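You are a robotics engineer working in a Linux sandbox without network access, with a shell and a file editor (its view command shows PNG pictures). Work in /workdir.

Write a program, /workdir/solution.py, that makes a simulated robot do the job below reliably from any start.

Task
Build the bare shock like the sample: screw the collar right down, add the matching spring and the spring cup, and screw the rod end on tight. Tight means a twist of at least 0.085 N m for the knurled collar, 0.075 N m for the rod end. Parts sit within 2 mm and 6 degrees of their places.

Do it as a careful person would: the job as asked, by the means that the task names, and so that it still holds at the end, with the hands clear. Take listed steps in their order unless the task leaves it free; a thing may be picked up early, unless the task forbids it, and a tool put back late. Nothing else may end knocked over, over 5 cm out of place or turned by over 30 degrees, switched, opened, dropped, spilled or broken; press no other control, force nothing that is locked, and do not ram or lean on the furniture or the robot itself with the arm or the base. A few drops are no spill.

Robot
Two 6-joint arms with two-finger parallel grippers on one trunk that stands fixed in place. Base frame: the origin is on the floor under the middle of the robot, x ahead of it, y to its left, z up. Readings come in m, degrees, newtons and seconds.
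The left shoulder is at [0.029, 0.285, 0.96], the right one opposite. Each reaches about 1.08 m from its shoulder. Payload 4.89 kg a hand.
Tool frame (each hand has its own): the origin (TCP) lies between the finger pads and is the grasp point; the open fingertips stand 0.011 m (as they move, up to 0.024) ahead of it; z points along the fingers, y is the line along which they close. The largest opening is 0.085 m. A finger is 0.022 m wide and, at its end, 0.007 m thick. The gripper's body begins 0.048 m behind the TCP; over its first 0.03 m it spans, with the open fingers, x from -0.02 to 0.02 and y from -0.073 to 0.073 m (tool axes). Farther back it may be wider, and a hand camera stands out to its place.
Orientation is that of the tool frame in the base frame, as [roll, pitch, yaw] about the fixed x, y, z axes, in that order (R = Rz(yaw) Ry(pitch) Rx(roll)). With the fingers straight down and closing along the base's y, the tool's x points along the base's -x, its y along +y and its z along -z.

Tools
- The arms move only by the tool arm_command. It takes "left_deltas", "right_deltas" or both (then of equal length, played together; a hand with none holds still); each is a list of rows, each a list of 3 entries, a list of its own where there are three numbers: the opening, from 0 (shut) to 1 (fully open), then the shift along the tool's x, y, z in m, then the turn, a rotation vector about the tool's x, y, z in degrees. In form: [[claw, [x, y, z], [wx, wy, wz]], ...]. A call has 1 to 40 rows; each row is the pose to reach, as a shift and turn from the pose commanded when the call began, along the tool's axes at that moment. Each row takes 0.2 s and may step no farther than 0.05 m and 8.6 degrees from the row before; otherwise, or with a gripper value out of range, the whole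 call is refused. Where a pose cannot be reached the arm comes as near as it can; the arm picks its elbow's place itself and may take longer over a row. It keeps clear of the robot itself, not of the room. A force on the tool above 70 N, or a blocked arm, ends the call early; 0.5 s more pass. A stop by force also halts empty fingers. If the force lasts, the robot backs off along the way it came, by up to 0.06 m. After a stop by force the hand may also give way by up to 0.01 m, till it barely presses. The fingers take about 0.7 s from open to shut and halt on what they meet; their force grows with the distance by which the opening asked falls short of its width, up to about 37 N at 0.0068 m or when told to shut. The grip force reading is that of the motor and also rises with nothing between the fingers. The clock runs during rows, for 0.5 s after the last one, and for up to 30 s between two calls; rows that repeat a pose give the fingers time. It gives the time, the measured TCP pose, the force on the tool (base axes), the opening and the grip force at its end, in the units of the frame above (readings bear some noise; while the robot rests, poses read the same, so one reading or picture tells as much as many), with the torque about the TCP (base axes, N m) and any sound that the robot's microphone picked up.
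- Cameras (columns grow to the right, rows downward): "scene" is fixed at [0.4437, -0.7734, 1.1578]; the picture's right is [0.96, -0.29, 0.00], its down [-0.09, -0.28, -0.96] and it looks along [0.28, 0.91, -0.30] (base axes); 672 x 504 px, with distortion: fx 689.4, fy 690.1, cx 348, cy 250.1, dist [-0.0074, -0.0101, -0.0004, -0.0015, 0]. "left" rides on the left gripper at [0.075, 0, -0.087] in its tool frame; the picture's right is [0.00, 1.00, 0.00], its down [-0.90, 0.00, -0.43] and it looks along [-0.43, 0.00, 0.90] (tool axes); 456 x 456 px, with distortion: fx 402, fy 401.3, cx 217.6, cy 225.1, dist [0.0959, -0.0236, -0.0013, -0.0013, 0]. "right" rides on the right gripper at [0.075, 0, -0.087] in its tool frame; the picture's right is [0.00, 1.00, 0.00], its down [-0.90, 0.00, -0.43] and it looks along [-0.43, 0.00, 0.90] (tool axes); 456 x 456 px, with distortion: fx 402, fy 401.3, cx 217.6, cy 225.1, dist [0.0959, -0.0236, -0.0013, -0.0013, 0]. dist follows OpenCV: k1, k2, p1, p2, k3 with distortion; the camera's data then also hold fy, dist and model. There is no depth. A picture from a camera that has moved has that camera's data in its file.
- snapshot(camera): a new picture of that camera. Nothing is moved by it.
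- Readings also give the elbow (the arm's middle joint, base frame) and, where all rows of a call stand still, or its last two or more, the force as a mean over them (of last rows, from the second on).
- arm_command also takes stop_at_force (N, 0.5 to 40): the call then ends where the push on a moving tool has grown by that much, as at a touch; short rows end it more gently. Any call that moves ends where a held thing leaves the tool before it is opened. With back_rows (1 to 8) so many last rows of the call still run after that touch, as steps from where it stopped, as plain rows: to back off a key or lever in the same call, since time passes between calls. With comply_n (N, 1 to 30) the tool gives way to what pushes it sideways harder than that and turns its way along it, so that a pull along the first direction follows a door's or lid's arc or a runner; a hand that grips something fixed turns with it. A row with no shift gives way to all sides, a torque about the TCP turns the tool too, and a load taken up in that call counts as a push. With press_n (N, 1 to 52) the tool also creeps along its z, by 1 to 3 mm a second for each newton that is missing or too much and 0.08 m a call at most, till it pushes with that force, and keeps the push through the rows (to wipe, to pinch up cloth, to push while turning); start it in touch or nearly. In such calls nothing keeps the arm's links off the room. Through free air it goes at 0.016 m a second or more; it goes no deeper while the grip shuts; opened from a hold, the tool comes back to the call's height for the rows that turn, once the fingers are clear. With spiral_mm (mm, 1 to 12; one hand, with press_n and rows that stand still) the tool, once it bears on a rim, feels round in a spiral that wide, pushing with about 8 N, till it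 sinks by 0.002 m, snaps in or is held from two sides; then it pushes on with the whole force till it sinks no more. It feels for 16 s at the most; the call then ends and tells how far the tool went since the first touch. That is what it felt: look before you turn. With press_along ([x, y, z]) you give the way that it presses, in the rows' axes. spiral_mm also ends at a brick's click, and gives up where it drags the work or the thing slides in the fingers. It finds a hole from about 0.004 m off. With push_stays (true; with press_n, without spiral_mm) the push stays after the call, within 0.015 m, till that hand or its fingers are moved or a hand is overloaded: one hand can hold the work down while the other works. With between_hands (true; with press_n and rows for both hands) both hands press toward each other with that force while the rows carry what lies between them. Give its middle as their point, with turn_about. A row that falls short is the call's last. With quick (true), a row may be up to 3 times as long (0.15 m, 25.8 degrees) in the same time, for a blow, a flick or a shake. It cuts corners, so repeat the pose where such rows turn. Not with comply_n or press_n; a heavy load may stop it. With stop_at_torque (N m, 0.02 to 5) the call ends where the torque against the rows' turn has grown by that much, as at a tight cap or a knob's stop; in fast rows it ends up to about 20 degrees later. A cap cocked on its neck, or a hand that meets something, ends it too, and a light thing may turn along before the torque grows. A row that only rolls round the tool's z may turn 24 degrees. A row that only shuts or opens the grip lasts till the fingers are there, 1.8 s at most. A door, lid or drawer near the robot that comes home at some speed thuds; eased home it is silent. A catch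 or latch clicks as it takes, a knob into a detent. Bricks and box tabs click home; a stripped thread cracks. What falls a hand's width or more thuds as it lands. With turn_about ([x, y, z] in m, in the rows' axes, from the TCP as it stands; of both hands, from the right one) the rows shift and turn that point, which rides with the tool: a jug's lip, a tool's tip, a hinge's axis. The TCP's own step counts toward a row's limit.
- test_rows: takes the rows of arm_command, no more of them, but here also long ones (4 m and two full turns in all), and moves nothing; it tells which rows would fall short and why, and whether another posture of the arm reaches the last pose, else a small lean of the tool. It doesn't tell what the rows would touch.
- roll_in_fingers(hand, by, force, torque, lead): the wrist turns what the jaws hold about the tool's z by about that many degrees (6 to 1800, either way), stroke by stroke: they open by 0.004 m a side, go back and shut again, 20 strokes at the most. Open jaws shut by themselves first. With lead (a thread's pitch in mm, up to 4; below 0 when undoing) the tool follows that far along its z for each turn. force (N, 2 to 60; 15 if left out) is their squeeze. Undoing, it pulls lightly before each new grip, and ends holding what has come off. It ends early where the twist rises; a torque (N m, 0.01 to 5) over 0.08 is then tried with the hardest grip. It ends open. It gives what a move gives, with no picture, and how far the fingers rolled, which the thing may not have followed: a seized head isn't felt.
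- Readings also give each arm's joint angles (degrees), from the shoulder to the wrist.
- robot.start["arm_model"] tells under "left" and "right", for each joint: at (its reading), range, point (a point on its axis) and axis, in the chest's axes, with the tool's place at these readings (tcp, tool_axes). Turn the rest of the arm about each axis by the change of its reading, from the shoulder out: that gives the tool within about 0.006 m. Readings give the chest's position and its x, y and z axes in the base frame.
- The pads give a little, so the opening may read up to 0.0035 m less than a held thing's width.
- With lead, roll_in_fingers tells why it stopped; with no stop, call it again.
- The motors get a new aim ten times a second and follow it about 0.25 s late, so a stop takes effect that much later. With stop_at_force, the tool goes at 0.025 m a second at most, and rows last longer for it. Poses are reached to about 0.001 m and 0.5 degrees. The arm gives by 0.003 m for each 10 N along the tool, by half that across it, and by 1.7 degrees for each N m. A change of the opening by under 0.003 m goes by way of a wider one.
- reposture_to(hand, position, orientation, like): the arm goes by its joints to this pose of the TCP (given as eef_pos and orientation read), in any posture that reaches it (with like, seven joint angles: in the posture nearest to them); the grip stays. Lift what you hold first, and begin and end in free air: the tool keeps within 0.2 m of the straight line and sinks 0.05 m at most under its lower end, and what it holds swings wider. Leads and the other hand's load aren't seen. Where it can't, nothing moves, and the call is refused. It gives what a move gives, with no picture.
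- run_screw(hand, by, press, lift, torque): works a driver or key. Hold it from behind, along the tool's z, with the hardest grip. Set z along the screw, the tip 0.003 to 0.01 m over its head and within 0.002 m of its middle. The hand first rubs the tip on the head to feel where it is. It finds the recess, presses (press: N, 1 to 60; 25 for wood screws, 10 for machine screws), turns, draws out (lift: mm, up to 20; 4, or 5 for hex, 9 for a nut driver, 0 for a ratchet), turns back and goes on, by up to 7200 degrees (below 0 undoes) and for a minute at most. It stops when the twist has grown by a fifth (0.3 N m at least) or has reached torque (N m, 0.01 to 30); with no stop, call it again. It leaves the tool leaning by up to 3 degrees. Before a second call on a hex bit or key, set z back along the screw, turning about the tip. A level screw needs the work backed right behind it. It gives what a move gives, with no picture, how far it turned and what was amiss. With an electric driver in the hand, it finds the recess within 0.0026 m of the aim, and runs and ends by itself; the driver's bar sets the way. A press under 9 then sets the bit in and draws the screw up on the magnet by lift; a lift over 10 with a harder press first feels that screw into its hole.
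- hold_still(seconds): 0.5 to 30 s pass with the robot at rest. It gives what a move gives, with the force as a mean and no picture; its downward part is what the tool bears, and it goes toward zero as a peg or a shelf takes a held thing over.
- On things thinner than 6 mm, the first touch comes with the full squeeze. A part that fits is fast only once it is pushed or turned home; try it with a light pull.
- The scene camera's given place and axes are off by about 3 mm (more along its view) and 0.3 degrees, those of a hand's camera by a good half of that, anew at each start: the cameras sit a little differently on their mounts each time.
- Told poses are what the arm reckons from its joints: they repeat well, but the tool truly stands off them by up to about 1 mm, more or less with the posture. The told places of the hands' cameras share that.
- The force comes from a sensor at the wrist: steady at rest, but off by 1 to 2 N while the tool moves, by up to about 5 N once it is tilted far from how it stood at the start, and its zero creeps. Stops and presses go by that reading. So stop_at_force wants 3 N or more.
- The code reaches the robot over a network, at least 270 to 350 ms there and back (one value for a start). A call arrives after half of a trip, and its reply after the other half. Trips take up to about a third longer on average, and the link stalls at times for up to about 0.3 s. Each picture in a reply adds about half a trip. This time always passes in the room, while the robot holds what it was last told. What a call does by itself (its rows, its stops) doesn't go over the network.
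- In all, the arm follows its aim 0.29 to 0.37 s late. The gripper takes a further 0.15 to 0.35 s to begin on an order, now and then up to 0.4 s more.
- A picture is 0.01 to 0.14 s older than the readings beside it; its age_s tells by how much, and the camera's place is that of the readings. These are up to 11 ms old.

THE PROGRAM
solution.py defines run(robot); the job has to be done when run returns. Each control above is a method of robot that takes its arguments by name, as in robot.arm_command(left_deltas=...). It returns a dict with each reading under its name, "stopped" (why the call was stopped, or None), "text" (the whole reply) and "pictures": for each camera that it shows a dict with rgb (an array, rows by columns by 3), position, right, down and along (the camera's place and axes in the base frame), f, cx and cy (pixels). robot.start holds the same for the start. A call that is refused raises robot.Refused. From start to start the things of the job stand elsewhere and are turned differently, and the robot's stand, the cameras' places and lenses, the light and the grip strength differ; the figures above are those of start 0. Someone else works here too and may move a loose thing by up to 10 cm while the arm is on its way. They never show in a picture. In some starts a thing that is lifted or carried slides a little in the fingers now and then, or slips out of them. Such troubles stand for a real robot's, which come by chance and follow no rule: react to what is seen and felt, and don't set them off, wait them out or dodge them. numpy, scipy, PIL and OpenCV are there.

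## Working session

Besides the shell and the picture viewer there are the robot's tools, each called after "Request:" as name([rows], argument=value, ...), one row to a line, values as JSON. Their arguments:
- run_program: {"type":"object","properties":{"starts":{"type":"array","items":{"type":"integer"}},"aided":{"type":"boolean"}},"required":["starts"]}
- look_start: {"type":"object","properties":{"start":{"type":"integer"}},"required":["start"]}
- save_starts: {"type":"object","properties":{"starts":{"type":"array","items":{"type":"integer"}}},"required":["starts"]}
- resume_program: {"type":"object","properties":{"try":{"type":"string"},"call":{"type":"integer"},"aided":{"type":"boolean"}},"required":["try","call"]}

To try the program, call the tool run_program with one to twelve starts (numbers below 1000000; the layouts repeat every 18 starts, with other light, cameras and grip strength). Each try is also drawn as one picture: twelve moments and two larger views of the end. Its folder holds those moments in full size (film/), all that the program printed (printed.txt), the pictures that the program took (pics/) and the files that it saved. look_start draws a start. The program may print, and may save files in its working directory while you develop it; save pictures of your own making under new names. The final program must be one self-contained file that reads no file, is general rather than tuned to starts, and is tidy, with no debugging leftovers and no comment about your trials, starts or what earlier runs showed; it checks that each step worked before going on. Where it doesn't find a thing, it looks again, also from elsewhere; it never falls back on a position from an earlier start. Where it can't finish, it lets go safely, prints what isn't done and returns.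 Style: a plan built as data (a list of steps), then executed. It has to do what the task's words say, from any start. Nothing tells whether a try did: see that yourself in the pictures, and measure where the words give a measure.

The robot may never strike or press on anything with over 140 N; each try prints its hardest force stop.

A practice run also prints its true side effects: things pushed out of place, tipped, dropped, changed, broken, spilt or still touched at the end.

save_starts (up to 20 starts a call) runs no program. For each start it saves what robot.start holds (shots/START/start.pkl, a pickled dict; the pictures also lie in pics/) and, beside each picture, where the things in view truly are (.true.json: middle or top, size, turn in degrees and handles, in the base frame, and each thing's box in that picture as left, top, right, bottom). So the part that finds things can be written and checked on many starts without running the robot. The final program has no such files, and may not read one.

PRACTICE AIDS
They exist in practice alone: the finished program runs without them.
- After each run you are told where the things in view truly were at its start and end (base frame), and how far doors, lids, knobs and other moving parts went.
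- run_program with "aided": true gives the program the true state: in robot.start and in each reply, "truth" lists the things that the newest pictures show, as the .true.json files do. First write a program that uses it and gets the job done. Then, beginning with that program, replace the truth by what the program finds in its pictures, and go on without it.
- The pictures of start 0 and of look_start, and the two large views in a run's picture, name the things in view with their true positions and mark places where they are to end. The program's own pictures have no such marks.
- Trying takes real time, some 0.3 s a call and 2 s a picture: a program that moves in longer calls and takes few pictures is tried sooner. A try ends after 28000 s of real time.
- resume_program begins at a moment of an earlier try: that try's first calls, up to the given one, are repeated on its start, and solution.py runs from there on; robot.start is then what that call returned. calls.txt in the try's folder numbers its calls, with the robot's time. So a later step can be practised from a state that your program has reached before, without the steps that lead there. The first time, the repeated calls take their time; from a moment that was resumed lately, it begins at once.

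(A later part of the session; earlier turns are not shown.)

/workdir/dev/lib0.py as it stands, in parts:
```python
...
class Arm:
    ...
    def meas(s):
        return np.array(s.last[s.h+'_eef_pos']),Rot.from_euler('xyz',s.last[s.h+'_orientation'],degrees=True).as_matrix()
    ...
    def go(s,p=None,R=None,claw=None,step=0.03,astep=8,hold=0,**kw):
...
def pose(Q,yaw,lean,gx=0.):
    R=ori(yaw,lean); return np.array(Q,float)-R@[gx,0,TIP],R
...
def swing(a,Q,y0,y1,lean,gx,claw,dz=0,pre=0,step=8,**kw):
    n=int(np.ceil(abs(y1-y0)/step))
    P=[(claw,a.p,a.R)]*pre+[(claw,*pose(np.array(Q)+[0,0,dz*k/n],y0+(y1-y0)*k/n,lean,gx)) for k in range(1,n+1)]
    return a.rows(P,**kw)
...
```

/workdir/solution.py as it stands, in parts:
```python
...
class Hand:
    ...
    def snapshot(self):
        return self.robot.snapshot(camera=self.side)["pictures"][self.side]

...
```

```bash
cd /workdir && sed -n '27,125p' runs/010_start42/trace.txt | grep -v PIC | sed 's/tips //;s/move<screw/m/;s/twist<screw/T/' | cut -c1-120 | awk '{ $2=""; $3=""; print}' | tail -60
```

```text
64   screw 0.9256 -0.0307 0.7793 hd -15.6 ln 12.0 w 0.0248 F [1.6, -0.8, 1.3] tw -0.017
65   grip<screw 0.9256 -0.0307 0.7793 hd -15.5 ln 12.0 w 0.0348 F [0.7, -0.6, 0.2] tw -0.018
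66   m 0.9254 -0.0306 0.7792 hd 74.4 ln 11.8 w 0.0348 F [0.9, 0.8, 0.6] tw -0.005
67   grip<screw 0.9254 -0.0306 0.7792 hd 74.3 ln 11.9 w 0.0248 F [1.0, 0.2, 1.7] tw -0.011
68   screw 0.9254 -0.0308 0.7788 hd -15.9 ln 12.1 w 0.0248 F [0.9, -1.7, -0.1] tw -0.014
69   grip<screw 0.9254 -0.0308 0.7788 hd -15.8 ln 12.1 w 0.0348 F [0.7, -0.5, 0.0] tw -0.020
70   m 0.9255 -0.0307 0.7786 hd 74.0 ln 11.8 w 0.0348 F [0.0, 0.1, 0.9] tw 0.001
71   grip<screw 0.9255 -0.0308 0.7784 hd 74.5 ln 12.0 w 0.0248 F [0.3, 0.4, 0.8] tw 0.008
72   screw 0.9254 -0.0309 0.7785 hd -15.8 ln 12.2 w 0.0248 F [2.8, -1.6, -0.2] tw -0.005
73   grip<screw 0.9254 -0.0309 0.7785 hd -15.7 ln 12.2 w 0.0348 F [0.8, -0.6, -0.2] tw -0.011
74   m 0.9253 -0.0308 0.7790 hd 74.1 ln 12.1 w 0.0348 F [0.2, 0.2, 0.8] tw 0.003
75   grip<screw 0.9253 -0.0306 0.7794 hd 74.6 ln 11.9 w 0.0248 F [-0.3, 0.0, 0.7] tw 0.000
76   screw 0.9255 -0.0310 0.7791 hd -15.5 ln 11.9 w 0.0248 F [1.1, -3.7, 0.1] tw -0.023
77   grip<screw 0.9255 -0.0305 0.7785 hd -15.6 ln 11.9 w 0.0348 F [0.7, -0.5, 0.0] tw -0.007
78   m 0.9252 -0.0305 0.7791 hd 74.4 ln 12.1 w 0.0348 F [0.1, 0.5, 0.4] tw -0.005
79   grip<screw 0.9258 -0.0301 0.7787 hd 74.4 ln 11.9 w 0.0248 F [0.7, 0.2, 0.3] tw 0.010
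80   screw 0.9261 -0.0309 0.7785 hd -15.6 ln 12.1 w 0.0248 F [0.6, -4.2, 0.2] tw -0.012
81   grip<screw 0.9258 -0.0299 0.7785 hd -15.6 ln 12.1 w 0.0348 F [0.4, 0.0, 0.4] tw -0.012
82   m 0.9257 -0.0301 0.7789 hd 74.1 ln 12.1 w 0.0348 F [0.2, 0.5, 0.3] tw -0.008
83   grip<screw 0.9256 -0.0300 0.7790 hd 74.6 ln 12.1 w 0.0248 F [-0.2, 0.2, 0.8] tw 0.002
84   screw 0.9260 -0.0311 0.7787 hd -15.6 ln 11.8 w 0.0248 F [0.8, -3.7, 0.2] tw -0.001
85   grip<screw 0.9257 -0.0302 0.7786 hd -15.8 ln 11.9 w 0.0348 F [0.5, 0.0, 0.2] tw -0.016
86   m 0.9250 -0.0306 0.7787 hd 74.3 ln 11.8 w 0.0348 F [0.8, 0.1, 0.0] tw 0.000
87   grip<screw 0.9256 -0.0302 0.7789 hd 74.2 ln 12.1 w 0.0248 F [1.1, 0.8, 1.0] tw -0.014
88   screw 0.9259 -0.0301 0.7789 hd 56.4 ln 12.1 w 0.0248 F [-1.0, 0.4, 0.6] tw 0.003
89   screw 0.9261 -0.0301 0.7788 hd 38.6 ln 12.2 w 0.0248 F [1.1, -0.3, 0.5] tw -0.011
90   screw 0.9262 -0.0308 0.7788 hd 20.4 ln 12.0 w 0.0248 F [0.5, 0.3, -0.1] tw 0.018
91   screw 0.9263 -0.0307 0.7786 hd 2.1 ln 12.0 w 0.0248 F [0.6, -3.0, 0.9] tw -0.007
92   screw 0.9264 -0.0311 0.7788 hd -15.7 ln 12.0 w 0.0248 F [0.4, -5.0, -0.2] tw -0.013
93   grip<screw 0.9264 -0.0311 0.7787 hd -15.6 ln 12.0 w 0.0348 F [0.8, -0.4, -0.2] tw -0.013
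94   m 0.9255 -0.0306 0.7789 hd 74.2 ln 12.0 w 0.0348 F [0.3, -0.2, 0.5] tw 0.004
95   grip<screw 0.9255 -0.0306 0.7790 hd 74.2 ln 12.1 w 0.0248 F [0.7, 0.6, 0.6] tw 0.007
96   screw 0.9256 -0.0308 0.7787 hd 56.4 ln 12.1 w 0.0248 F [-0.2, 1.3, 0.4] tw 0.007
97   screw 0.9256 -0.0308 0.7788 hd 38.5 ln 12.1 w 0.0248 F [0.2, -0.3, 0.4] tw 0.011
98   screw 0.9258 -0.0307 0.7788 hd 20.5 ln 12.0 w 0.0248 F [-0.1, -0.1, 0.7] tw 0.017
99   screw 0.9258 -0.0307 0.7787 hd 2.5 ln 12.1 w 0.0248 F [1.7, -1.5, 1.1] tw -0.019
100   screw 0.9257 -0.0311 0.7786 hd -15.8 ln 12.0 w 0.0248 F [1.7, -1.0, -0.7] tw -0.006
101   grip<screw 0.9257 -0.0311 0.7786 hd -15.7 ln 12.0 w 0.0348 F [0.7, -0.2, -0.6] tw -0.009
102   m 0.9258 -0.0301 0.7788 hd 74.4 ln 12.3 w 0.0348 F [0.3, -0.1, 0.3] tw 0.014
103   grip<screw 0.9257 -0.0301 0.7789 hd 74.4 ln 12.0 w 0.0248 F [0.1, 0.0, 1.0] tw 0.027
104   screw 0.9258 -0.0303 0.7789 hd 56.2 ln 12.0 w 0.0248 F [-0.5, 0.5, 0.4] tw 0.005
105   screw 0.9259 -0.0303 0.7787 hd 38.2 ln 11.8 w 0.0248 F [0.4, 0.1, 0.8] tw 0.013
106   screw 0.9261 -0.0307 0.7787 hd 20.5 ln 11.8 w 0.0248 F [-0.3, 0.5, 0.1] tw 0.004
107   screw 0.9261 -0.0306 0.7786 hd 2.2 ln 11.7 w 0.0248 F [1.3, 0.7, 0.2] tw -0.008
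108   screw 0.9260 -0.0310 0.7786 hd -15.8 ln 11.7 w 0.0248 F [1.5, -0.4, 0.1] tw 0.010
109   grip<screw 0.9259 -0.0310 0.7785 hd -15.8 ln 11.7 w 0.0348 F [0.9, -0.4, 0.1] tw -0.013
110   m 0.9255 -0.0313 0.7790 hd 74.5 ln 11.9 w 0.0348 F [0.8, 0.3, 0.5] tw 0.002
111   grip<screw 0.9254 -0.0304 0.7789 hd 74.0 ln 11.8 w 0.0248 F [0.0, 0.0, 0.8] tw 0.023
112   screw 0.9257 -0.0304 0.7788 hd 56.2 ln 11.9 w 0.0248 F [0.1, 1.0, 0.7] tw 0.016
113   screw 0.9259 -0.0304 0.7788 hd 38.5 ln 11.9 w 0.0248 F [-0.1, -0.6, 0.8] tw 0.071
114   T 0.9259 -0.0304 0.7788 hd 38.4 ln 11.9 w 0.0248 F [0.7, -1.0, 0.7] tw 0.040 {'seconds': 0.5}
115   T 0.9259 -0.0304 0.7788 hd 38.4 ln 11.9 w 0.0248 F [1.0, -0.7, 0.6] tw 0.041 {'seconds': 0.5}
116   screw 0.9260 -0.0304 0.7788 hd 35.6 ln 11.9 w 0.0248 F [-0.3, -0.3, 0.1] tw 0.078
117   screw 0.9259 -0.0305 0.7788 hd 32.4 ln 11.9 w 0.0248 F [0.5, 0.2, 0.0] tw 0.136
118   screw 0.9259 -0.0306 0.7788 hd 29.5 ln 11.9 w 0.0248 F [-0.1, 0.9, 0.2] tw 0.138
119   grip<screw 0.9259 -0.0306 0.7788 hd 29.2 ln 11.9 w 0.0348 F [0.6, 0.1, 0.0] tw 0.000
120   move<rise<travel 0.9261 -0.0306 0.8663 hd 29.2 ln 11.9 w 0.0348 F [0.5, 0.0, 0.3] tw -0.012
121   move<travel<look_at_stand 0.9259 -0.0306 0.8653 hd 24.2 ln 10.0 w 0.0400 F [0.2, 0.1, 0.0] tw -0.026
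123   move<park<travel 0.5500 -0.2930 1.0005 hd 0.1 ln -0.2 w 0.0400 F [0.6, 0.3, -0.1] tw -0.010
124   move<travel<look_at_stand 0.9261 -0.0306 0.8656 hd -27.2 ln 16.0 w 0.0603 F [0.3, 0.6, -1.0] tw 0.015
```

```bash
cd /workdir && sed -n '203,352p' runs/010_start42/trace.txt | grep -v PIC | awk '{print $1,$4,$8,$10,$14,$16,$17,$18,$20}' | sed 's/<screw//' | tail -100 | paste - - 
```

```text
251 screw 0.8316 -10.9 0.0129 [2.1, 0.9, 0.6] 0.002	252 grip 0.8317 -11.0 0.0211 [1.0, -0.1, 0.0] -0.004
253 move 0.8314 79.2 0.0211 [0.2, 0.9, 1.7] 0.003	254 grip 0.8319 79.1 0.0107 [2.9, 0.6, 1.0] 0.001
255 screw 0.8321 -10.8 0.0107 [2.5, 0.0, 0.6] -0.001	256 grip 0.8321 -10.8 0.0207 [1.1, -0.4, 0.2] -0.001
257 move 0.8320 79.1 0.0207 [0.5, 0.5, 1.0] 0.017	258 grip 0.8321 78.9 0.0129 [3.0, 1.1, 2.8] 0.027
259 screw 0.8320 -10.9 0.0129 [3.7, 1.6, 1.9] 0.015	260 grip 0.8315 -10.9 0.0211 [1.5, -0.1, 0.5] -0.020
261 move 0.8317 79.2 0.0211 [0.4, 0.8, 1.3] 0.004	262 grip 0.8321 79.0 0.0107 [0.7, 0.1, 2.0] 0.024
263 screw 0.8320 -10.7 0.0107 [1.0, 0.1, 0.5] -0.006	264 grip 0.8320 -10.8 0.0204 [0.9, -0.1, 0.6] 0.007
265 move 0.8319 79.2 0.0204 [0.8, 0.7, 1.7] 0.017	266 grip 0.8314 79.1 0.0129 [2.8, -0.3, 1.2] 0.031
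267 screw 0.8312 -11.0 0.0129 [3.8, 1.4, 1.0] 0.021	268 grip 0.8315 -11.0 0.0211 [1.0, 0.1, 0.7] -0.005
269 move 0.8316 79.1 0.0211 [0.6, 0.4, 1.5] 0.011	270 grip 0.8317 79.1 0.0107 [2.1, -2.5, 2.3] 0.003
271 screw 0.8317 -10.8 0.0107 [1.2, 0.0, 1.8] -0.011	272 grip 0.8317 -10.8 0.0204 [1.2, -0.2, 0.8] -0.005
273 move 0.8316 79.1 0.0204 [0.1, 0.5, 1.3] 0.008	274 grip 0.8316 79.0 0.0129 [2.6, -1.0, 1.6] 0.004
275 screw 0.8316 -10.8 0.0129 [2.7, -2.6, 1.5] 0.008	276 grip 0.8312 -10.8 0.0211 [1.5, -0.4, 0.7] -0.003
277 move 0.8320 79.4 0.0211 [0.7, 0.5, 1.0] 0.025	278 grip 0.8318 79.4 0.0107 [2.6, 0.5, 1.3] 0.012
279 screw 0.8317 -11.0 0.0107 [4.3, 0.6, 0.3] 0.015	280 grip 0.8312 -11.0 0.0204 [1.0, 0.9, 0.5] 0.003
281 move 0.8313 79.3 0.0204 [0.5, 0.5, 1.2] 0.014	282 grip 0.8316 79.2 0.0129 [2.2, -1.6, 1.5] 0.014
283 screw 0.8314 -10.9 0.0129 [2.0, -2.0, 0.8] 0.007	284 grip 0.8314 -10.9 0.0211 [0.8, 0.2, 0.4] -0.010
285 move 0.8315 78.9 0.0211 [0.5, 0.5, 1.3] 0.008	286 grip 0.8316 79.3 0.0107 [0.0, -2.0, 1.3] 0.035
287 screw 0.8314 34.3 0.0107 [1.5, -1.8, 0.6] 0.020	288 screw 0.8315 -10.6 0.0107 [2.6, -1.8, 0.7] -0.021
289 grip 0.8315 -10.6 0.0204 [0.5, -0.5, 0.6] 0.006	290 move 0.8320 79.2 0.0204 [0.5, 0.2, 1.6] 0.013
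291 grip 0.8319 79.2 0.0129 [2.0, 1.1, 2.1] 0.009	292 screw 0.8319 34.4 0.0129 [3.4, -1.7, 0.7] 0.006
293 screw 0.8316 -10.6 0.0129 [1.7, -1.9, 1.0] -0.008	294 grip 0.8314 -10.6 0.0211 [1.4, -0.6, 0.8] 0.002
295 move 0.8312 79.3 0.0211 [0.1, 1.0, 1.3] 0.006	296 grip 0.8321 79.3 0.0107 [-2.3, 0.0, 1.2] -0.018
297 screw 0.8321 33.9 0.0107 [-1.7, -0.1, 1.3] -0.004	298 screw 0.8319 -10.7 0.0107 [0.6, 0.8, 1.1] -0.026
299 grip 0.8319 -10.8 0.0204 [1.4, -0.1, 0.6] -0.023	300 move 0.8323 79.2 0.0204 [0.4, 0.6, 1.1] 0.001
301 grip 0.8323 79.2 0.0129 [-1.1, -0.5, 1.7] -0.001	302 screw 0.8323 34.0 0.0129 [1.2, -1.9, 0.9] -0.005
303 screw 0.8322 -10.7 0.0129 [1.2, -0.3, 1.0] 0.016	304 grip 0.8322 -10.7 0.0211 [0.6, -0.1, 0.2] 0.001
305 move 0.8318 78.9 0.0211 [0.1, 0.1, 1.3] 0.006	306 grip 0.8318 79.3 0.0107 [0.8, -0.3, 1.4] 0.014
307 screw 0.8318 34.2 0.0107 [1.2, -0.3, 0.5] 0.005	308 screw 0.8316 -10.7 0.0107 [1.6, 0.1, 0.2] 0.009
309 grip 0.8316 -10.8 0.0204 [1.2, -0.2, 0.1] -0.010	310 move 0.8317 79.3 0.0204 [0.5, 0.4, 1.4] 0.010
311 grip 0.8320 79.2 0.0129 [3.3, 1.4, 1.7] 0.054	312 screw 0.8317 34.5 0.0129 [0.7, -2.3, 1.4] 0.027
313 screw 0.8316 -10.5 0.0129 [-1.6, -2.6, 1.0] 0.004	314 grip 0.8319 -10.6 0.0211 [1.0, 0.0, 0.1] -0.021
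315 move 0.8311 79.3 0.0211 [0.1, 0.3, 1.8] 0.006	316 grip 0.8326 79.3 0.0107 [-2.7, -0.3, 2.2] -0.007
317 screw 0.8322 34.1 0.0107 [1.1, -3.3, 1.8] 0.044	318 twist 0.8322 33.9 0.0107 [0.0, -2.5, 1.7] 0.040
319 twist 0.8322 33.9 0.0107 [0.8, -3.8, 1.3] 0.048	320 screw 0.8321 -10.5 0.0107 [0.6, -0.5, 1.0] 0.108
321 twist 0.8322 -10.5 0.0107 [0.5, 0.1, 0.7] 0.080	322 twist 0.8322 -10.6 0.0107 [1.0, 0.4, 0.7] 0.065
323 grip 0.8322 -10.6 0.0207 [1.2, 0.2, 0.6] -0.013	324 move 0.8324 79.1 0.0207 [0.1, 0.6, 1.6] 0.003
325 grip 0.8324 79.1 0.0144 [-2.5, -0.4, 2.0] 0.033	326 screw 0.8324 73.5 0.0144 [-1.1, 1.9, 2.1] 0.122
327 screw 0.8324 67.4 0.0144 [-1.3, 0.0, 1.5] 0.106	328 screw 0.8320 61.4 0.0144 [-0.5, 1.5, 1.3] 0.031
329 screw 0.8321 55.1 0.0137 [-1.4, 1.6, 0.9] -0.026	330 screw 0.8322 49.1 0.0126 [-0.8, 1.4, 1.3] -0.013
331 screw 0.8319 43.3 0.0118 [-1.5, 1.2, 0.9] -0.038	332 screw 0.8320 37.4 0.0111 [-1.1, 1.4, 1.2] -0.033
333 screw 0.8321 31.0 0.0107 [-0.6, 1.5, 1.0] -0.023	334 screw 0.8320 25.4 0.0107 [0.4, 3.4, 1.1] 0.041
335 screw 0.8318 19.3 0.0107 [1.5, 2.7, 0.4] 0.062	336 screw 0.8319 13.3 0.0107 [0.9, 0.0, 0.7] -0.011
337 screw 0.8318 -10.6 0.0107 [1.0, 0.8, 1.4] 0.075	338 twist 0.8318 -10.7 0.0107 [0.5, 0.5, 1.2] 0.033
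339 twist 0.8318 -10.6 0.0107 [2.2, 1.3, 0.5] 0.043	340 grip 0.8318 -10.7 0.0207 [0.9, -0.1, 0.6] -0.013
341 move 0.8319 79.0 0.0207 [-0.2, 0.6, 1.4] -0.003	342 grip 0.8322 79.5 0.0144 [2.2, 0.7, 1.3] 0.030
343 screw 0.8318 73.4 0.0144 [-1.2, -0.8, 1.3] 0.064	344 screw 0.8318 67.7 0.0144 [0.3, 0.8, 1.0] 0.162
345 screw 0.8318 61.5 0.0144 [-0.6, 0.3, 1.5] 0.166	346 grip 0.8318 61.3 0.0211 [0.5, 0.1, 1.1] 0.001
347 move<rise<travel 0.8659 61.3 0.0211 [0.7, 0.4, 0.8] 0.004	348 move<travel<look_at_stand 0.8656 24.4 0.0403 [0.1, -0.3, 0.6] 0.009
350 move<park<run 1.0000 -0.2 0.0403 [0.4, 0.3, 0.9] 0.000	## is       
```

```bash
cd /workdir && for s in 40 43; do echo == $s; grep -v PIC runs/010_start$s/trace.txt | grep -n "screw" | awk '{print $1,$4,$8,$10,$14,$16,$17,$18,$20,$23,$24,$25,$26,$27}' | sed 's/<screw//;s/^[0-9]*://' | head -44 | paste - - ; done; sed -n '153,160p' runs/010_start42/trace.txt | cut -c1-400
```

```text
== 40
39 move 0.8004 -23.1 0.0352 [0.5, 0.3, 0.1] 0.010     	40 feel 0.7788 -23.1 0.0352 [0.4, -0.2, 0.4] 0.020     
41 move 0.7789 121.0 0.0352 [0.4, -0.2, 0.4] 0.020     	42 grip 0.7788 120.9 0.0248 [-0.2, -0.3, 0.0] 0.030     
43 screw 0.7782 -123.1 0.0248 [-0.2, -0.1, 0.1] 0.030     	44 grip 0.7782 -123.1 0.0348 [0.6, 0.0, 0.3] 0.020     
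45 move 0.7791 146.6 0.0348 [-0.2, -0.3, -0.1] 0.010     	46 grip 0.7783 147.0 0.0248 [0.0, -0.1, -0.3] 0.010     
47 screw 0.7773 -123.0 0.0248 [0.1, -0.2, -0.4] 0.020     	48 grip 0.7773 -123.0 0.0348 [0.2, 0.1, -0.5] 0.000     
49 move 0.7787 147.0 0.0348 [-0.3, 0.4, -0.4] -0.010     	50 grip 0.7786 147.0 0.0248 [0.3, 0.0, -0.2] 0.010     
51 screw 0.7777 -123.1 0.0248 [-0.2, 0.3, -0.4] 0.020     	52 grip 0.7777 -123.2 0.0348 [-0.5, -0.4, -0.3] 0.010     
53 move 0.7784 146.7 0.0348 [0.1, 0.1, -0.1] -0.000     	54 grip 0.7785 146.6 0.0248 [0.2, 0.0, -0.4] 0.010     
55 screw 0.7775 -123.1 0.0248 [0.5, 0.3, 0.1] 0.020     	56 grip 0.7775 -123.2 0.0348 [-0.6, 0.0, -0.1] -0.000     
57 move 0.7789 147.0 0.0348 [0.2, -0.1, -0.3] 0.010     	58 grip 0.7790 147.0 0.0248 [0.4, 0.1, -0.2] 0.020     
59 screw 0.7781 -123.1 0.0248 [0.4, -0.3, -0.6] 0.020     	60 grip 0.7781 -123.6 0.0348 [-0.3, -0.1, -0.2] 0.010     
61 move 0.7784 146.8 0.0348 [0.0, 0.2, 0.0] 0.000     	62 grip 0.7785 146.8 0.0248 [0.6, -0.3, 0.1] -0.010     
63 screw 0.7782 49.1 0.0248 [0.4, 0.5, -0.1] -0.060 stopped in row 6 (left	64 screw 0.7782 46.5 0.0248 [0.3, -0.2, -0.2] -0.090 stopped in row 2 (left
65 screw 0.7782 42.3 0.0248 [-0.9, -0.6, -0.6] -0.090 stopped in row 2 (left	66 screw 0.7782 41.6 0.0248 [-0.1, -0.4, 0.2] -0.090 stopped in row 2 (left
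67 screw 0.7781 37.7 0.0248 [-0.9, 1.1, 0.2] -0.060 stopped in row 2 (left	68 screw 0.7781 37.6 0.0248 [-1.2, 0.3, -0.2] -0.090 stopped in row 2 (left
69 screw 0.7781 36.8 0.0248 [-0.3, 0.1, -0.2] -0.100 stopped in row 2 (left	70 screw 0.7781 34.7 0.0248 [0.9, -0.5, -0.3] -0.100 stopped in row 2 (left
71 screw 0.7781 33.8 0.0248 [0.1, 0.3, 0.2] -0.090 stopped in row 2 (left	72 screw 0.7781 33.1 0.0248 [-0.3, 0.1, 0.3] -0.100 stopped in row 2 (left
73 screw 0.7782 29.2 0.0248 [-1.1, 0.5, -0.1] -0.080 stopped in row 2 (left	74 screw 0.7780 28.6 0.0248 [2.0, 0.1, -0.3] -0.060 stopped in row 2 (left
75 screw 0.7779 27.2 0.0248 [0.3, 0.8, 0.1] -0.070 stopped in row 2 (left	76 screw 0.7779 26.0 0.0248 [1.1, -0.9, 0.2] -0.090 stopped in row 2 (left
77 screw 0.7779 21.8 0.0248 [0.5, 0.3, -0.1] -0.070 stopped in row 2 (left	78 screw 0.7778 21.5 0.0248 [0.0, 0.6, -0.1] -0.090 stopped in row 2 (left
79 screw 0.7778 19.6 0.0248 [-0.1, 0.7, -0.3] -0.070 stopped in row 2 (left	80 screw 0.7778 18.4 0.0248 [-0.2, 0.0, -0.2] -0.100 stopped in row 2 (left
81 screw 0.7777 14.4 0.0248 [0.1, 0.4, -0.2] -0.090 stopped in row 2 (left	82 screw 0.7777 13.9 0.0248 [-0.5, 0.0, -0.2] -0.110 stopped in row 2 (left
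== 43
32 move 0.7998 30.0 0.0353 [0.0, 0.0, 0.2] 0.010     	33 feel 0.7778 29.5 0.0353 [-0.3, 0.0, 0.5] 0.040     
34 move 0.7779 119.8 0.0353 [0.2, 0.0, 0.6] 0.020     	35 grip 0.7781 119.8 0.0248 [0.5, 0.0, 0.5] -0.030     
36 screw 0.7773 -85.2 0.0248 [0.5, 0.2, 0.5] 0.020     	37 grip 0.7773 -85.1 0.0349 [-0.3, -0.3, 0.3] -0.020     
38 move 0.7779 -175.2 0.0349 [-0.1, -0.1, 0.0] 0.010     	39 grip 0.7780 -175.3 0.0248 [0.3, 0.2, -0.1] 0.010     
40 screw 0.7770 -85.4 0.0248 [0.1, 0.6, 0.6] -0.020     	41 grip 0.7770 -85.3 0.0349 [0.1, -0.3, 0.3] -0.010     
42 move 0.7782 -175.2 0.0349 [0.4, -0.2, 0.2] -0.010     	43 grip 0.7783 -175.3 0.0248 [-0.2, 0.3, 0.4] 0.001     
44 screw 0.7774 -85.1 0.0248 [0.5, 0.5, 0.7] 0.010     	45 grip 0.7774 -85.0 0.0349 [0.0, 0.2, 0.1] 0.010     
46 move 0.7779 -175.3 0.0349 [-0.1, -0.2, 0.4] -0.000     	47 grip 0.7779 -175.3 0.0248 [-0.2, 0.1, 0.1] 0.030     
48 screw 0.7770 -85.2 0.0248 [0.3, -0.2, 0.7] 0.010     	49 grip 0.7770 -85.1 0.0349 [0.3, -0.2, 0.2] -0.010     
50 move 0.7780 -175.0 0.0349 [0.2, -0.2, 0.5] -0.010     	51 grip 0.7779 -175.1 0.0248 [0.3, 0.1, 0.0] -0.010     
52 screw 0.7769 -85.3 0.0248 [-0.9, 2.6, 0.3] -0.000     	53 grip 0.7768 -85.3 0.0349 [-0.1, 0.6, 0.5] 0.010     
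54 move 0.7778 -175.2 0.0349 [0.2, 0.0, 0.0] -0.010     	55 grip 0.7779 -175.3 0.0248 [0.0, 0.1, 0.2] 0.000     
56 screw 0.7774 40.5 0.0248 [2.4, 1.5, -0.1] -0.080 stopped in row 9 (right	57 screw 0.7776 35.6 0.0248 [-0.3, -0.3, 0.2] -0.110 stopped in row 2 (right
58 screw 0.7775 31.8 0.0248 [1.4, 1.2, 0.3] -0.060 stopped in row 2 (right	59 screw 0.7775 29.3 0.0248 [-0.8, -0.2, 0.1] -0.090 stopped in row 2 (right
60 screw 0.7775 27.0 0.0248 [0.1, 0.1, 0.7] -0.110 stopped in row 2 (right	61 screw 0.7775 23.4 0.0248 [0.3, 0.3, 0.1] -0.100 stopped in row 2 (right
62 screw 0.7774 20.4 0.0248 [0.1, 0.1, 0.1] -0.110 stopped in row 2 (right	63 screw 0.7773 16.3 0.0248 [-0.4, 0.1, -0.2] -0.090 stopped in row 2 (right
64 screw 0.7773 13.5 0.0248 [0.6, -0.2, -0.1] -0.120 stopped in row 2 (right	65 screw 0.7772 10.8 0.0248 [0.3, 0.0, 0.2] -0.120 stopped in row 2 (right
66 screw 0.7769 8.7 0.0248 [0.2, -0.8, 0.0] -0.100 stopped in row 2 (right	67 screw 0.7767 5.9 0.0248 [-0.1, 0.2, 0.8] -0.100 stopped in row 2 (right
68 screw 0.7766 1.9 0.0248 [0.1, -0.9, 0.5] -0.100 stopped in row 2 (right	69 screw 0.7766 -0.4 0.0248 [0.4, -0.2, 0.5] -0.110 stopped in row 2 (right
70 screw 0.7764 -4.8 0.0248 [0.0, -0.8, 0.6] -0.090 stopped in row 2 (right	71 screw 0.7764 -5.6 0.0248 [0.3, 0.7, 0.5] -0.080 stopped in row 2 (right
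72 screw 0.7764 -8.1 0.0248 [0.4, -0.7, 0.3] -0.120 stopped in row 2 (right	73 screw 0.7764 -10.6 0.0248 [0.2, 0.7, 0.3] -0.090 stopped in row 2 (right
74 screw 0.7763 -14.4 0.0248 [-0.3, 0.0, 0.3] -0.070 stopped in row 2 (right	75 screw 0.7762 -15.4 0.0248 [-0.1, -0.3, 0.1] -0.080 stopped in row 2 (right
153 PIC#21 look<take<put_on blue coi=[0.925, -0.031, 0.8]/-66.0/0 spring c=[0.851, 0.015, 0.796]/-107.0/0 knurled =[0.926, -0.031, 0.78]/111.0/0 rod end=[0.813, 0.0, 0.752]/116.0/0 shock st=[0.926, -0.031, 0.785]/-92.0/0
154 t336 r move<rise<travel tips 0.8509 0.0145 0.8657 hd 59.0 ln 10.1 w 0.0155 F [0.0, 0.3, 0.1] tw -0.002  
155 t337 r move<travel<look_at_stand tips 0.8514 0.0148 0.8660 hd 58.9 ln 10.2 w 0.0155 F [0.5, 0.1, 0.6] tw 0.014  stopped in row 2 (right hand): the held thing left the tool; the commanded pose is now the measured one
## put the spring cup on: the right hand was stopped: stopped in row 2 (right hand): the held thing left the tool; the commanded pose is now the measured one
156 t339 r grip<let_go tips 0.8512 0.0144 0.8658 hd 58.9 ln 10.1 w 0.0248 F [0.2, 0.5, 0.3] tw 0.004  
157 t343 r move<park<travel tips 0.5503 -0.2937 0.9996 hd 0.2 ln -0.1 w 0.0248 F [0.6, 0.7, 0.2] tw -0.011  
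158 t346 l move<travel<search tips 0.7705 0.1196 0.9603 hd -0.2 ln -0.1 w 0.0851 F [-0.8, 0.5, -0.2] tw 0.000  
159 PIC#22 look<search<look_at_part blue coi=[0.925, -0.031, 0.8]/-66.0/0 spring c=[0.846, 0.023, 0.745]/-111.0/0 knurled =[0.926, -0.031, 0.78]/111.0/0 rod end=[0.813, 0.0, 0.752]/116.0/0 shock st=[0.926, -0.031, 0.785]/-92.0/0
```

```bash
cd /workdir
cat dev/lib0.py | head -70; cat dev/e7.py; tail -40 runs/008_start0/printed.txt | cut -c1-200; ls runs/010_start42; grep -n "^20[4-9]" runs/010_start42/calls.txt | cut -c1-200
```

```text
import numpy as np, json
from scipy.spatial.transform import Rotation as Rot
def rot(axis,deg): 
    a=np.array(axis,float); return Rot.from_rotvec(a/np.linalg.norm(a)*np.radians(deg)).as_matrix()
DOWN=np.diag([-1.,1,-1])
def ori(yaw=0,lean=0):
    "lean>0: fingers point outward (along the yaw heading)"
    return rot([0,0,1],yaw)@rot([0,1,0],-lean)@DOWN
class Arm:
    def __init__(s,robot,hand):
        s.r=robot; s.h=hand; s.last=robot.start; s.sync(); s.claw=min(1,robot.start[hand+'_grip_width']/0.085)
    def meas(s):
        return np.array(s.last[s.h+'_eef_pos']),Rot.from_euler('xyz',s.last[s.h+'_orientation'],degrees=True).as_matrix()
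    def sync(s): s.p,s.R=s.meas()
    def show(s,tag=''):
        L=s.last;h=s.h
        print(tag,'t',L['time'],'p',L[h+'_eef_pos'],'o',L[h+'_orientation'],'F',L[h+'_ft_force'],'T',L[h+'_ft_torque'],'w',L[h+'_grip_width'],'gf',L[h+'_grip_force'],'stop',L['stopped'])
    def rows(s,poses,**kw):
        rows=[[float(c),(s.R.T@(p-s.p)).tolist(),np.degrees(Rot.from_matrix(s.R.T@R).as_rotvec()).tolist()] for c,p,R in poses]
        s.last=s.r.arm_command(**{s.h+'_deltas':rows},**kw)
        s.claw,s.p,s.R=poses[-1]
        if s.last['stopped'] or 'press_n' in kw or 'comply_n' in kw: s.sync()
        return s.last
    def go(s,p=None,R=None,claw=None,step=0.03,astep=8,hold=0,**kw):
        p=s.p if p is None else np.array(p,float); R=s.R if R is None else R; claw=s.claw if claw is None else claw
        rv=Rot.from_matrix(s.R.T@R).as_rotvec()
        n=max(1,int(np.ceil(max(np.linalg.norm(p-s.p)/step,np.degrees(np.linalg.norm(rv))/astep))))
        P=[(claw,s.p+(p-s.p)*k/n,s.R@Rot.from_rotvec(rv*k/n).as_matrix()) for k in range(1,n+1)]+[(claw,p,R)]*hold
        for i in range(0,len(P),40):
            r=s.rows(P[i:i+40],**kw)
            if r['stopped']: break
        return r
    def snap(s):
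        r=s.r.snapshot(camera=s.h); s.last=r if s.h+'_eef_pos' in r else s.last; return r
TIP=.024
def pose(Q,yaw,lean,gx=0.):
    R=ori(yaw,lean); return np.array(Q,float)-R@[gx,0,TIP],R
def tru(r,*names):
    return [(t['name'],t['centre'],t['yaw'],t['tilt'],t['foot_top_z']) for t in r['truth'] if t['name'] in names]
def fine(a,p,R,n=4,tol=.00015,verbose=False):
    a.go(p,R,hold=1)
    for i in range(n):
        m,Rm=a.meas(); g=np.array([0,0,TIP]); e=(p+R@g)-(m+Rm@g)
        if verbose: print('   err',(e*1000).round(2),np.degrees(Rot.from_matrix(R@Rm.T).as_rotvec()).round(2))
        if np.abs(e[:2]).max()<tol: break
        a.go(a.p+e,hold=1)
def swing(a,Q,y0,y1,lean,gx,claw,dz=0,pre=0,step=8,**kw):
    n=int(np.ceil(abs(y1-y0)/step))
    P=[(claw,a.p,a.R)]*pre+[(claw,*pose(np.array(Q)+[0,0,dz*k/n],y0+(y1-y0)*k/n,lean,gx)) for k in range(1,n+1)]
    return a.rows(P,**kw)
def brief(a,tag):
    L=a.last;h=a.h;p,R=a.meas();q=(p+R@[0,0,TIP])*1000
    print(f"{tag} t{L['time']:.0f} Q{q.round(1).tolist()} yaw{np.degrees(np.arctan2(-R[0,1],R[1,1])):.0f} F{L[h+'_ft_force']} tz{np.dot(L[h+'_ft_torque'],R[:,2]):.2f} w{L[h+'_grip_width']} g{L[h+'_grip_force']:.0f}",(L['stopped'] or '')[15:60], [v for k,v in L.items() if 'sound' in k or 'hear' in k] or '')
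def yawof(a): return a.last[a.h+'_joint angles'][0]-a.last[a.h+'_joint angles'][6]
def precise(a,Q,yaw,lean=0,tol=.0002,n=5):
    p,R=pose(Q,yaw,lean); T=p.copy()
    for i in range(n):
        a.rows([(a.claw,T+[0,0,.004],R)]*2+[(a.claw,T,R)]*3)
        m,Rm=a.meas(); e=np.array(Q)-(m+Rm@[0,0,TIP]); e[2]=0
        if np.abs(e).max()<=tol: break
        T=T+.6*e
def roll(a,y0,y1,claw,dz=0,pre=0,post=None,step=23,**kw):
    n=int(np.ceil(abs(y1-y0)/step)); p=a.p.copy()
    P=[(claw,a.p,a.R)]*pre+[(claw,p+[0,0,dz*k/n],ori(y0+(y1-y0)*k/n,0)) for k in range(1,n+1)]
    if post is not None: P.append((post,*P[-1][1:]))
    return a.rows(P,**kw)
def screw(a,S,z,zmin,shut,opn,pitch,name,nmax,y):
    for k in range(nmax):
        roll(a,y,-135,shut,dz=-pitch*(y+135)/360,stop_at_torque=.06); brief(a,f'turn{k}')
        st=a.last['stopped']; y1=yawof(a)
def run(robot):
    a=Arm(robot,'right'); a.claw=.3
    S=np.array([.8253,-.0304]); y=yawof(a)
    a.go(pose([*S,.828],0,0)[0]); roll(a,y,y+270,.3); a.go(claw=0); y+=270
    for dz,n in ((0,10),(.003,6),(.004,6),(.005,8)):
        a.go(a.p-[0,0,dz]); out=[]
        for k in range(n):
            a.go(R=rot([0,0,1],-8)@a.R); L=a.last; out.append((round(yawof(a)),round(float(np.dot(L['right_ft_torque'],a.R[:,2])),2),L['right_ft_force'][2]))
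            s=[l for l in L['text'].split('\n') if not l.startswith(('left','right','chest','time'))]
            if s: print(s)
        print(out); print(tru(a.snap(),'rod end','shock stand'))
    a.go(claw=.3)
[(112, -0.07, 3.7), (104, -0.09, 3.6), (96, -0.11, 3.0), (88, -0.11, 4.4), (80, -0.12, 3.6), (72, -0.13, 2.5), (64, -0.12, 2.0), (56, -0.18, 2.7), (48, -0.13, 1.8), (40, -0.16, 2.5)]
[('rod end', [0.824, -0.031, 0.835], 61.0, 0, [0.823, 0.846]), ('shock stand', [0.824, -0.031, 0.785], -100.0, 0, [0.74, 0.83])]
[(32, -0.1, 8.5), (24, -0.13, 6.9), (15, -0.11, 7.7), (8, -0.13, 7.2), (0, -0.12, 8.7), (-8, -0.1, 9.3)]
[('rod end', [0.824, -0.03, 0.835], 15.0, 0, [0.823, 0.846]), ('shock stand', [0.824, -0.03, 0.785], -101.0, 0, [0.74, 0.83])]
[(-16, -0.16, 15.0), (-24, -0.16, 15.1), (-32, -0.17, 16.1), (-40, -0.15, 15.1), (-48, -0.15, 14.7), (-56, -0.17, 15.2)]
[('rod end', [0.824, -0.029, 0.835], -30.0, 0, [0.823, 0.846]), ('shock stand', [0.824, -0.029, 0.785], -104.0, 0, [0.74, 0.83])]
[(-64, -0.19, 24.3), (-72, -0.24, 25.0), (-80, -0.08, 23.8), (-88, -0.23, 24.6), (-96, -0.24, 25.2), (-104, -0.19, 24.6), (-112, -0.25, 24.4), (-120, -0.36, 25.7)]
[('rod end', [0.824, -0.029, 0.834], -84.0, 0, [0.823, 0.846]), ('shock stand', [0.824, -0.029, 0.785], -104.0, 0, [0.74, 0.83])]
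calls.txt
film
film.png
log.pkl
pics
printed.txt
solution.py
trace.txt
204:204 442.8 s arm_command
205:205 444.4 s arm_command
206:206 444.7 s snapshot
207:207 446.6 s arm_command
208:208 448.8 s arm_command
209:209 450.1 s arm_command
```

```bash
cd /workdir && sed -n '206,213p' runs/010_start42/trace.txt | cut -c1-330; grep "PIC#37" runs/010_start42/trace.txt | cut -c1-330
cat > dev/e8.py <<'E'
def run(robot):
    a=Arm(robot,'right'); a.claw=.021/.085; OP=.021/.085
    S=np.array([.9257,-.0306]); LEAN=12; H0=79.1
    def T():
        t={x['name']:x for x in a.r.snapshot(camera='right')['truth']}
        return 'rod %s/%s stand %s/%s'%(t['rod end']['centre'][2],t['rod end']['yaw'],t['shock stand']['centre'][:2],t['shock stand']['yaw']) if 'rod end' in t else None
    def tw():
        L=a.last;p,R=a.meas(); return '%.3f(F%.0f w%.1f)'%(np.dot(L['right_ft_torque'],R[:,2])/R[2,2],L['right_ft_force'][2],L['right_grip_width']*1000)
    def val():
        p,R=a.meas(); return np.dot(a.last['right_ft_torque'],R[:,2])/R[2,2]
    a.go(*pose([*S,.866],H0,LEAN),claw=OP,astep=7)
    turn=0
    def z(): return .827-.0007*turn/360+.0125
    a.go(*pose([*S,z()],H0,LEAN),step=.01); print(T())
    for k in range(30):
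        a.go(claw=0); w=tw()
        if k<17:
            swing(a,[*S,z()],H0,H0-90,LEAN,0,0,step=7.5); e=tw(); turn+=90
        else:
            e=''
            for j in range(3):
                swing(a,[*S,z()],H0-30*j,H0-30*j-30,LEAN,0,0,step=7.5); e+=' '+tw(); turn+=30
                if val()>.06: break
            if val()>.06: print(k,w,e,T()); h=H0-30*j-30; break
        a.go(claw=OP); print(k,w,e,T() if k%4==0 or k>16 else '')
        swing(a,[*S,z()],H0-90,H0,LEAN,0,OP,step=7.5)
    P=.0022
    for k in range(3):
        a.go(*pose([*S,z()-P],h,LEAN)); out=['press '+tw()]
        while h>H0-89:
            swing(a,[*S,z()-P],h,h-7.5,LEAN,0,0); h-=7.5; turn+=7.5; out.append(tw())
            if val()>.2: break
        print(' '.join(out),T())
        big=val()>.2
        a.go(*pose([*S,z()],h,LEAN)); print('unpress',tw()); a.go(claw=OP); print('open',tw(),T())
        if big: break
        swing(a,[*S,z()],h,H0,LEAN,0,OP,step=7.5); h=H0; a.go(claw=0)
    print('reverse'); 
    if not big: h=H0; a.go(claw=OP); swing(a,[*S,z()],H0,H0-90,LEAN,0,OP,step=7.5); h=H0-90
    a.go(claw=0); a.go(*pose([*S,z()-P],h,LEAN)); out=[]
    for j in range(12):
        if h>H0: break
        swing(a,[*S,z()-P],h,h+5,LEAN,0,0); h+=5; out.append(tw())
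    print(' '.join(out),T())
    a.go(*pose([*S,z()],h,LEAN)); a.go(claw=OP)
E
cp solution.py /tmp/sol_keep.py; cat dev/lib0.py dev/e8.py > solution.py
```

```text
205 t444 r move<travel<look_at_stand tips 0.9248 -0.0312 0.8657 hd 24.1 ln 9.8 w 0.0403 F [0.6, 0.6, 0.2] tw -0.020  
206 PIC#36 look<look_at_stand<put_on blue coi=[0.925, -0.031, 0.8]/-66.0/0 spring c=[0.926, -0.031, 0.818]/-164.0/0 knurled =[0.925, -0.031, 0.78]/111.0/0 rod end=[0.925, -0.031, 0.839]/113.0/0 shock st=[0.925, -0.031, 0.785]/-92.0/0
207 t447 r move<screw tips 0.9257 -0.0309 0.8535 hd 24.1 ln 9.8 w 0.0211 F [1.0, 0.2, 1.2] tw -0.012  
208 t449 r feel<screw tips 0.9256 -0.0314 0.8319 hd 24.1 ln 16.0 w 0.0211 F [0.5, 0.1, 0.9] tw 0.002 {'stop_at_force': 6} 
209 t450 r move<screw tips 0.9256 -0.0314 0.8318 hd 24.1 ln 16.0 w 0.0211 F [0.5, 0.5, 0.9] tw 0.009  
210 t452 r grip<screw tips 0.9254 -0.0309 0.8319 hd 24.2 ln 15.9 w 0.0129 F [-0.4, 2.0, 1.3] tw 0.016  
211 t454 r screw tips 0.9256 -0.0310 0.8318 hd -10.5 ln 16.2 w 0.0129 F [1.8, 1.6, 0.5] tw -0.001  
212 t456 r grip<screw tips 0.9256 -0.0310 0.8318 hd -10.5 ln 16.2 w 0.0211 F [1.2, -0.4, 0.1] tw -0.002  
349 PIC#37 look<look_at_stand<screw blue coi=[0.926, -0.03, 0.8]/-97.0/0 spring c=[0.926, -0.03, 0.818]/163.0/0 knurled =[0.926, -0.03, 0.78]/81.0/0 rod end=[0.926, -0.03, 0.835]/-12.0/0 shock st=[0.926, -0.03, 0.785]/-122.0/0
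```

Request:
resume_program(try="010_start42", call=206, aided=true)

```text
start 42: the program ran to its end; ended at 765 s after 170 calls; force stops 0; side effects: none; picture: runs/011_start42/film.png
truly, at the start (base frame, m): blue coil spring middle [0.79, 0.072, 0.756], turned 161.0 degrees; spring cup middle [0.851, 0.015, 0.745], turned -106.0 degrees; knurled collar middle [0.824, -0.04, 0.744], turned -161.0 degrees; rod end middle [0.813, 0.0, 0.752], turned 116.0 degrees; yellow coil spring middle [0.837, 0.058, 0.756], turned -20.0 degrees; left tow shackle middle [0.872, -0.36, 0.827], turned to 0.0 degrees (shut 0.0, open 100.0); sample shock middle [0.926, 0.105, 0.794], turned -90.0 degrees
truly, at the end (base frame, m): blue coil spring middle [0.921, -0.035, 0.8], turned -105.0 degrees; spring cup middle [0.922, -0.035, 0.818], turned 156.0 degrees; knurled collar middle [0.922, -0.035, 0.78], turned 73.0 degrees; rod end middle [0.922, -0.035, 0.835], turned -20.0 degrees; shock stand middle [0.922, -0.035, 0.785], turned -123.0 degrees; yellow coil spring middle [0.837, 0.058, 0.756], turned -20.0 degrees; sample shock middle [0.926, 0.105, 0.794], turned -90.0 degrees; transmitter power switch middle [1.078, 0.042, 0.78], turned to -12.0 degrees (shut -12.0, open 12.0); radio transmitter middle [1.107, 0.036, 0.788], turned -86.0 degrees; transmitter battery middle [1.113, 0.045, 0.786], turned -86.0 degrees; soldering station middle [1.067, -0.3, 0.794], turned -90.0 degrees; lamp board jig middle [1.085, 0.19, 0.749], turned -90.0 degrees; spare hood middle [1.111, 0.35, 0.744], turned -77.0 degrees
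truly, parts that move: left tow shackle turns from 0 (shut) to 100 (open) degrees: 0 at the start, 0 to 0 on the way, 0 at the end; soldering station switch turns from -12 (shut) to 12 (open) degrees: -12 at the start, -12 to -12 on the way, -12 at the end; steering wheel turns from -35 (shut) to 35 (open) degrees: -0 at the start, -0 to -0 on the way, -0 at the end; transmitter power switch turns from -12 (shut) to 12 (open) degrees: -12 at the start, -12 to -12 on the way, -12 at the end; throttle lever slides from -22 (shut) to 22 (open) mm: -0 at the start, -0 to -0 on the way, -0 at the end
rod 0.839/113.0 stand [0.925, -0.031]/-92.0
0 -0.004(F2 w7.0) 0.004(F0 w6.7) rod 0.839/-19.0 stand [0.925, -0.031]/-92.0
1 0.010(F0 w12.9) 0.023(F1 w12.9) 
2 -0.021(F3 w7.0) -0.029(F1 w6.7) 
3 0.030(F2 w12.9) 0.008(F-0 w13.3) 
4 -0.004(F2 w6.7) 0.025(F0 w6.7) rod 0.838/-18.0 stand [0.926, -0.031]/-93.0
5 0.014(F1 w12.9) -0.003(F0 w13.3) 
6 -0.021(F2 w7.0) 0.011(F0 w7.0) 
7 0.027(F1 w12.9) 0.001(F2 w13.3) 
8 0.003(F2 w7.0) 0.008(F0 w6.7) rod 0.837/-17.0 stand [0.925, -0.031]/-93.0
9 -0.001(F1 w13.3) -0.002(F0 w12.9) 
10 0.003(F3 w6.7) 0.013(F1 w7.0) 
11 -0.009(F2 w12.9) -0.019(F0 w12.9) 
12 -0.000(F2 w6.7) 0.007(F2 w7.0) rod 0.837/-18.0 stand [0.923, -0.032]/-97.0
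13 0.012(F1 w12.9) 0.010(F0 w12.9) 
14 0.007(F2 w6.7) -0.017(F0 w7.0) 
15 -0.009(F1 w12.9) 0.006(F1 w12.9) 
16 0.017(F1 w7.0) -0.002(F0 w7.0) rod 0.836/-18.0 stand [0.924, -0.031]/-100.0
17 -0.002(F1 w12.9)  0.035(F1 w12.9) -0.016(F1 w12.9) 0.003(F0 w12.9) rod 0.836/-108.0 stand [0.924, -0.031]/-100.0
18 0.003(F2 w6.7)  0.018(F2 w6.7) -0.011(F1 w6.7) 0.019(F0 w7.0) rod 0.836/163.0 stand [0.924, -0.032]/-100.0
19 -0.015(F1 w12.9)  0.017(F1 w12.9) 0.010(F1 w12.9) 0.012(F0 w12.9) rod 0.836/72.0 stand [0.924, -0.032]/-101.0
20 -0.003(F2 w6.7)  0.016(F2 w6.7) 0.000(F1 w7.0) 0.014(F1 w7.0) rod 0.835/-17.0 stand [0.924, -0.032]/-101.0
21 0.032(F1 w12.9)  0.001(F2 w12.9) -0.045(F1 w12.9) 0.014(F1 w12.9) rod 0.835/-108.0 stand [0.924, -0.032]/-101.0
22 0.019(F1 w6.7)  0.024(F1 w6.7) 0.017(F1 w6.7) 0.035(F1 w7.0) rod 0.835/163.0 stand [0.923, -0.032]/-101.0
23 0.011(F1 w12.9)  0.054(F1 w12.9) 0.045(F0 w12.9) 0.037(F1 w12.9) rod 0.835/73.0 stand [0.922, -0.031]/-105.0
24 0.024(F1 w6.7)  0.030(F1 w7.0) 0.171(F1 w7.0) rod 0.835/13.0 stand [0.923, -0.031]/-120.0
press 0.049(F4 w7.0) 0.151(F6 w7.0) 0.166(F4 w7.0) 0.132(F4 w7.0) 0.143(F5 w7.0) rod 0.835/-16.0 stand [0.923, -0.032]/-121.0
unpress -0.007(F2 w7.0)
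open -0.008(F0 w20.7) rod 0.835/-17.0 stand [0.923, -0.032]/-121.0
press 0.045(F5 w12.9) 0.127(F5 w13.3) 0.182(F6 w13.3) 0.183(F6 w13.3) 0.139(F4 w13.3) 0.040(F4 w13.3) 0.148(F2 w13.3) 0.195(F3 w13.3) 0.208(F3 w13.3) rod 0.835/-73.0 stand [0.921, -0.031]/-130.0
unpress 0.047(F1 w13.3)
open 0.006(F0 w21.1) rod 0.835/-74.0 stand [0.921, -0.031]/-131.0
reverse
-0.091(F3 w12.9) -0.151(F2 w13.3) -0.174(F4 w13.3) -0.112(F4 w13.3) -0.116(F5 w13.3) -0.133(F5 w13.3) -0.164(F5 w13.3) -0.165(F5 w13.3) -0.127(F5 w13.3) -0.107(F5 w13.3) -0.134(F5 w13.3) -0.091(F5 w13.3) rod 0.835/-21.0 stand [0.922, -0.035]/-123.0
```

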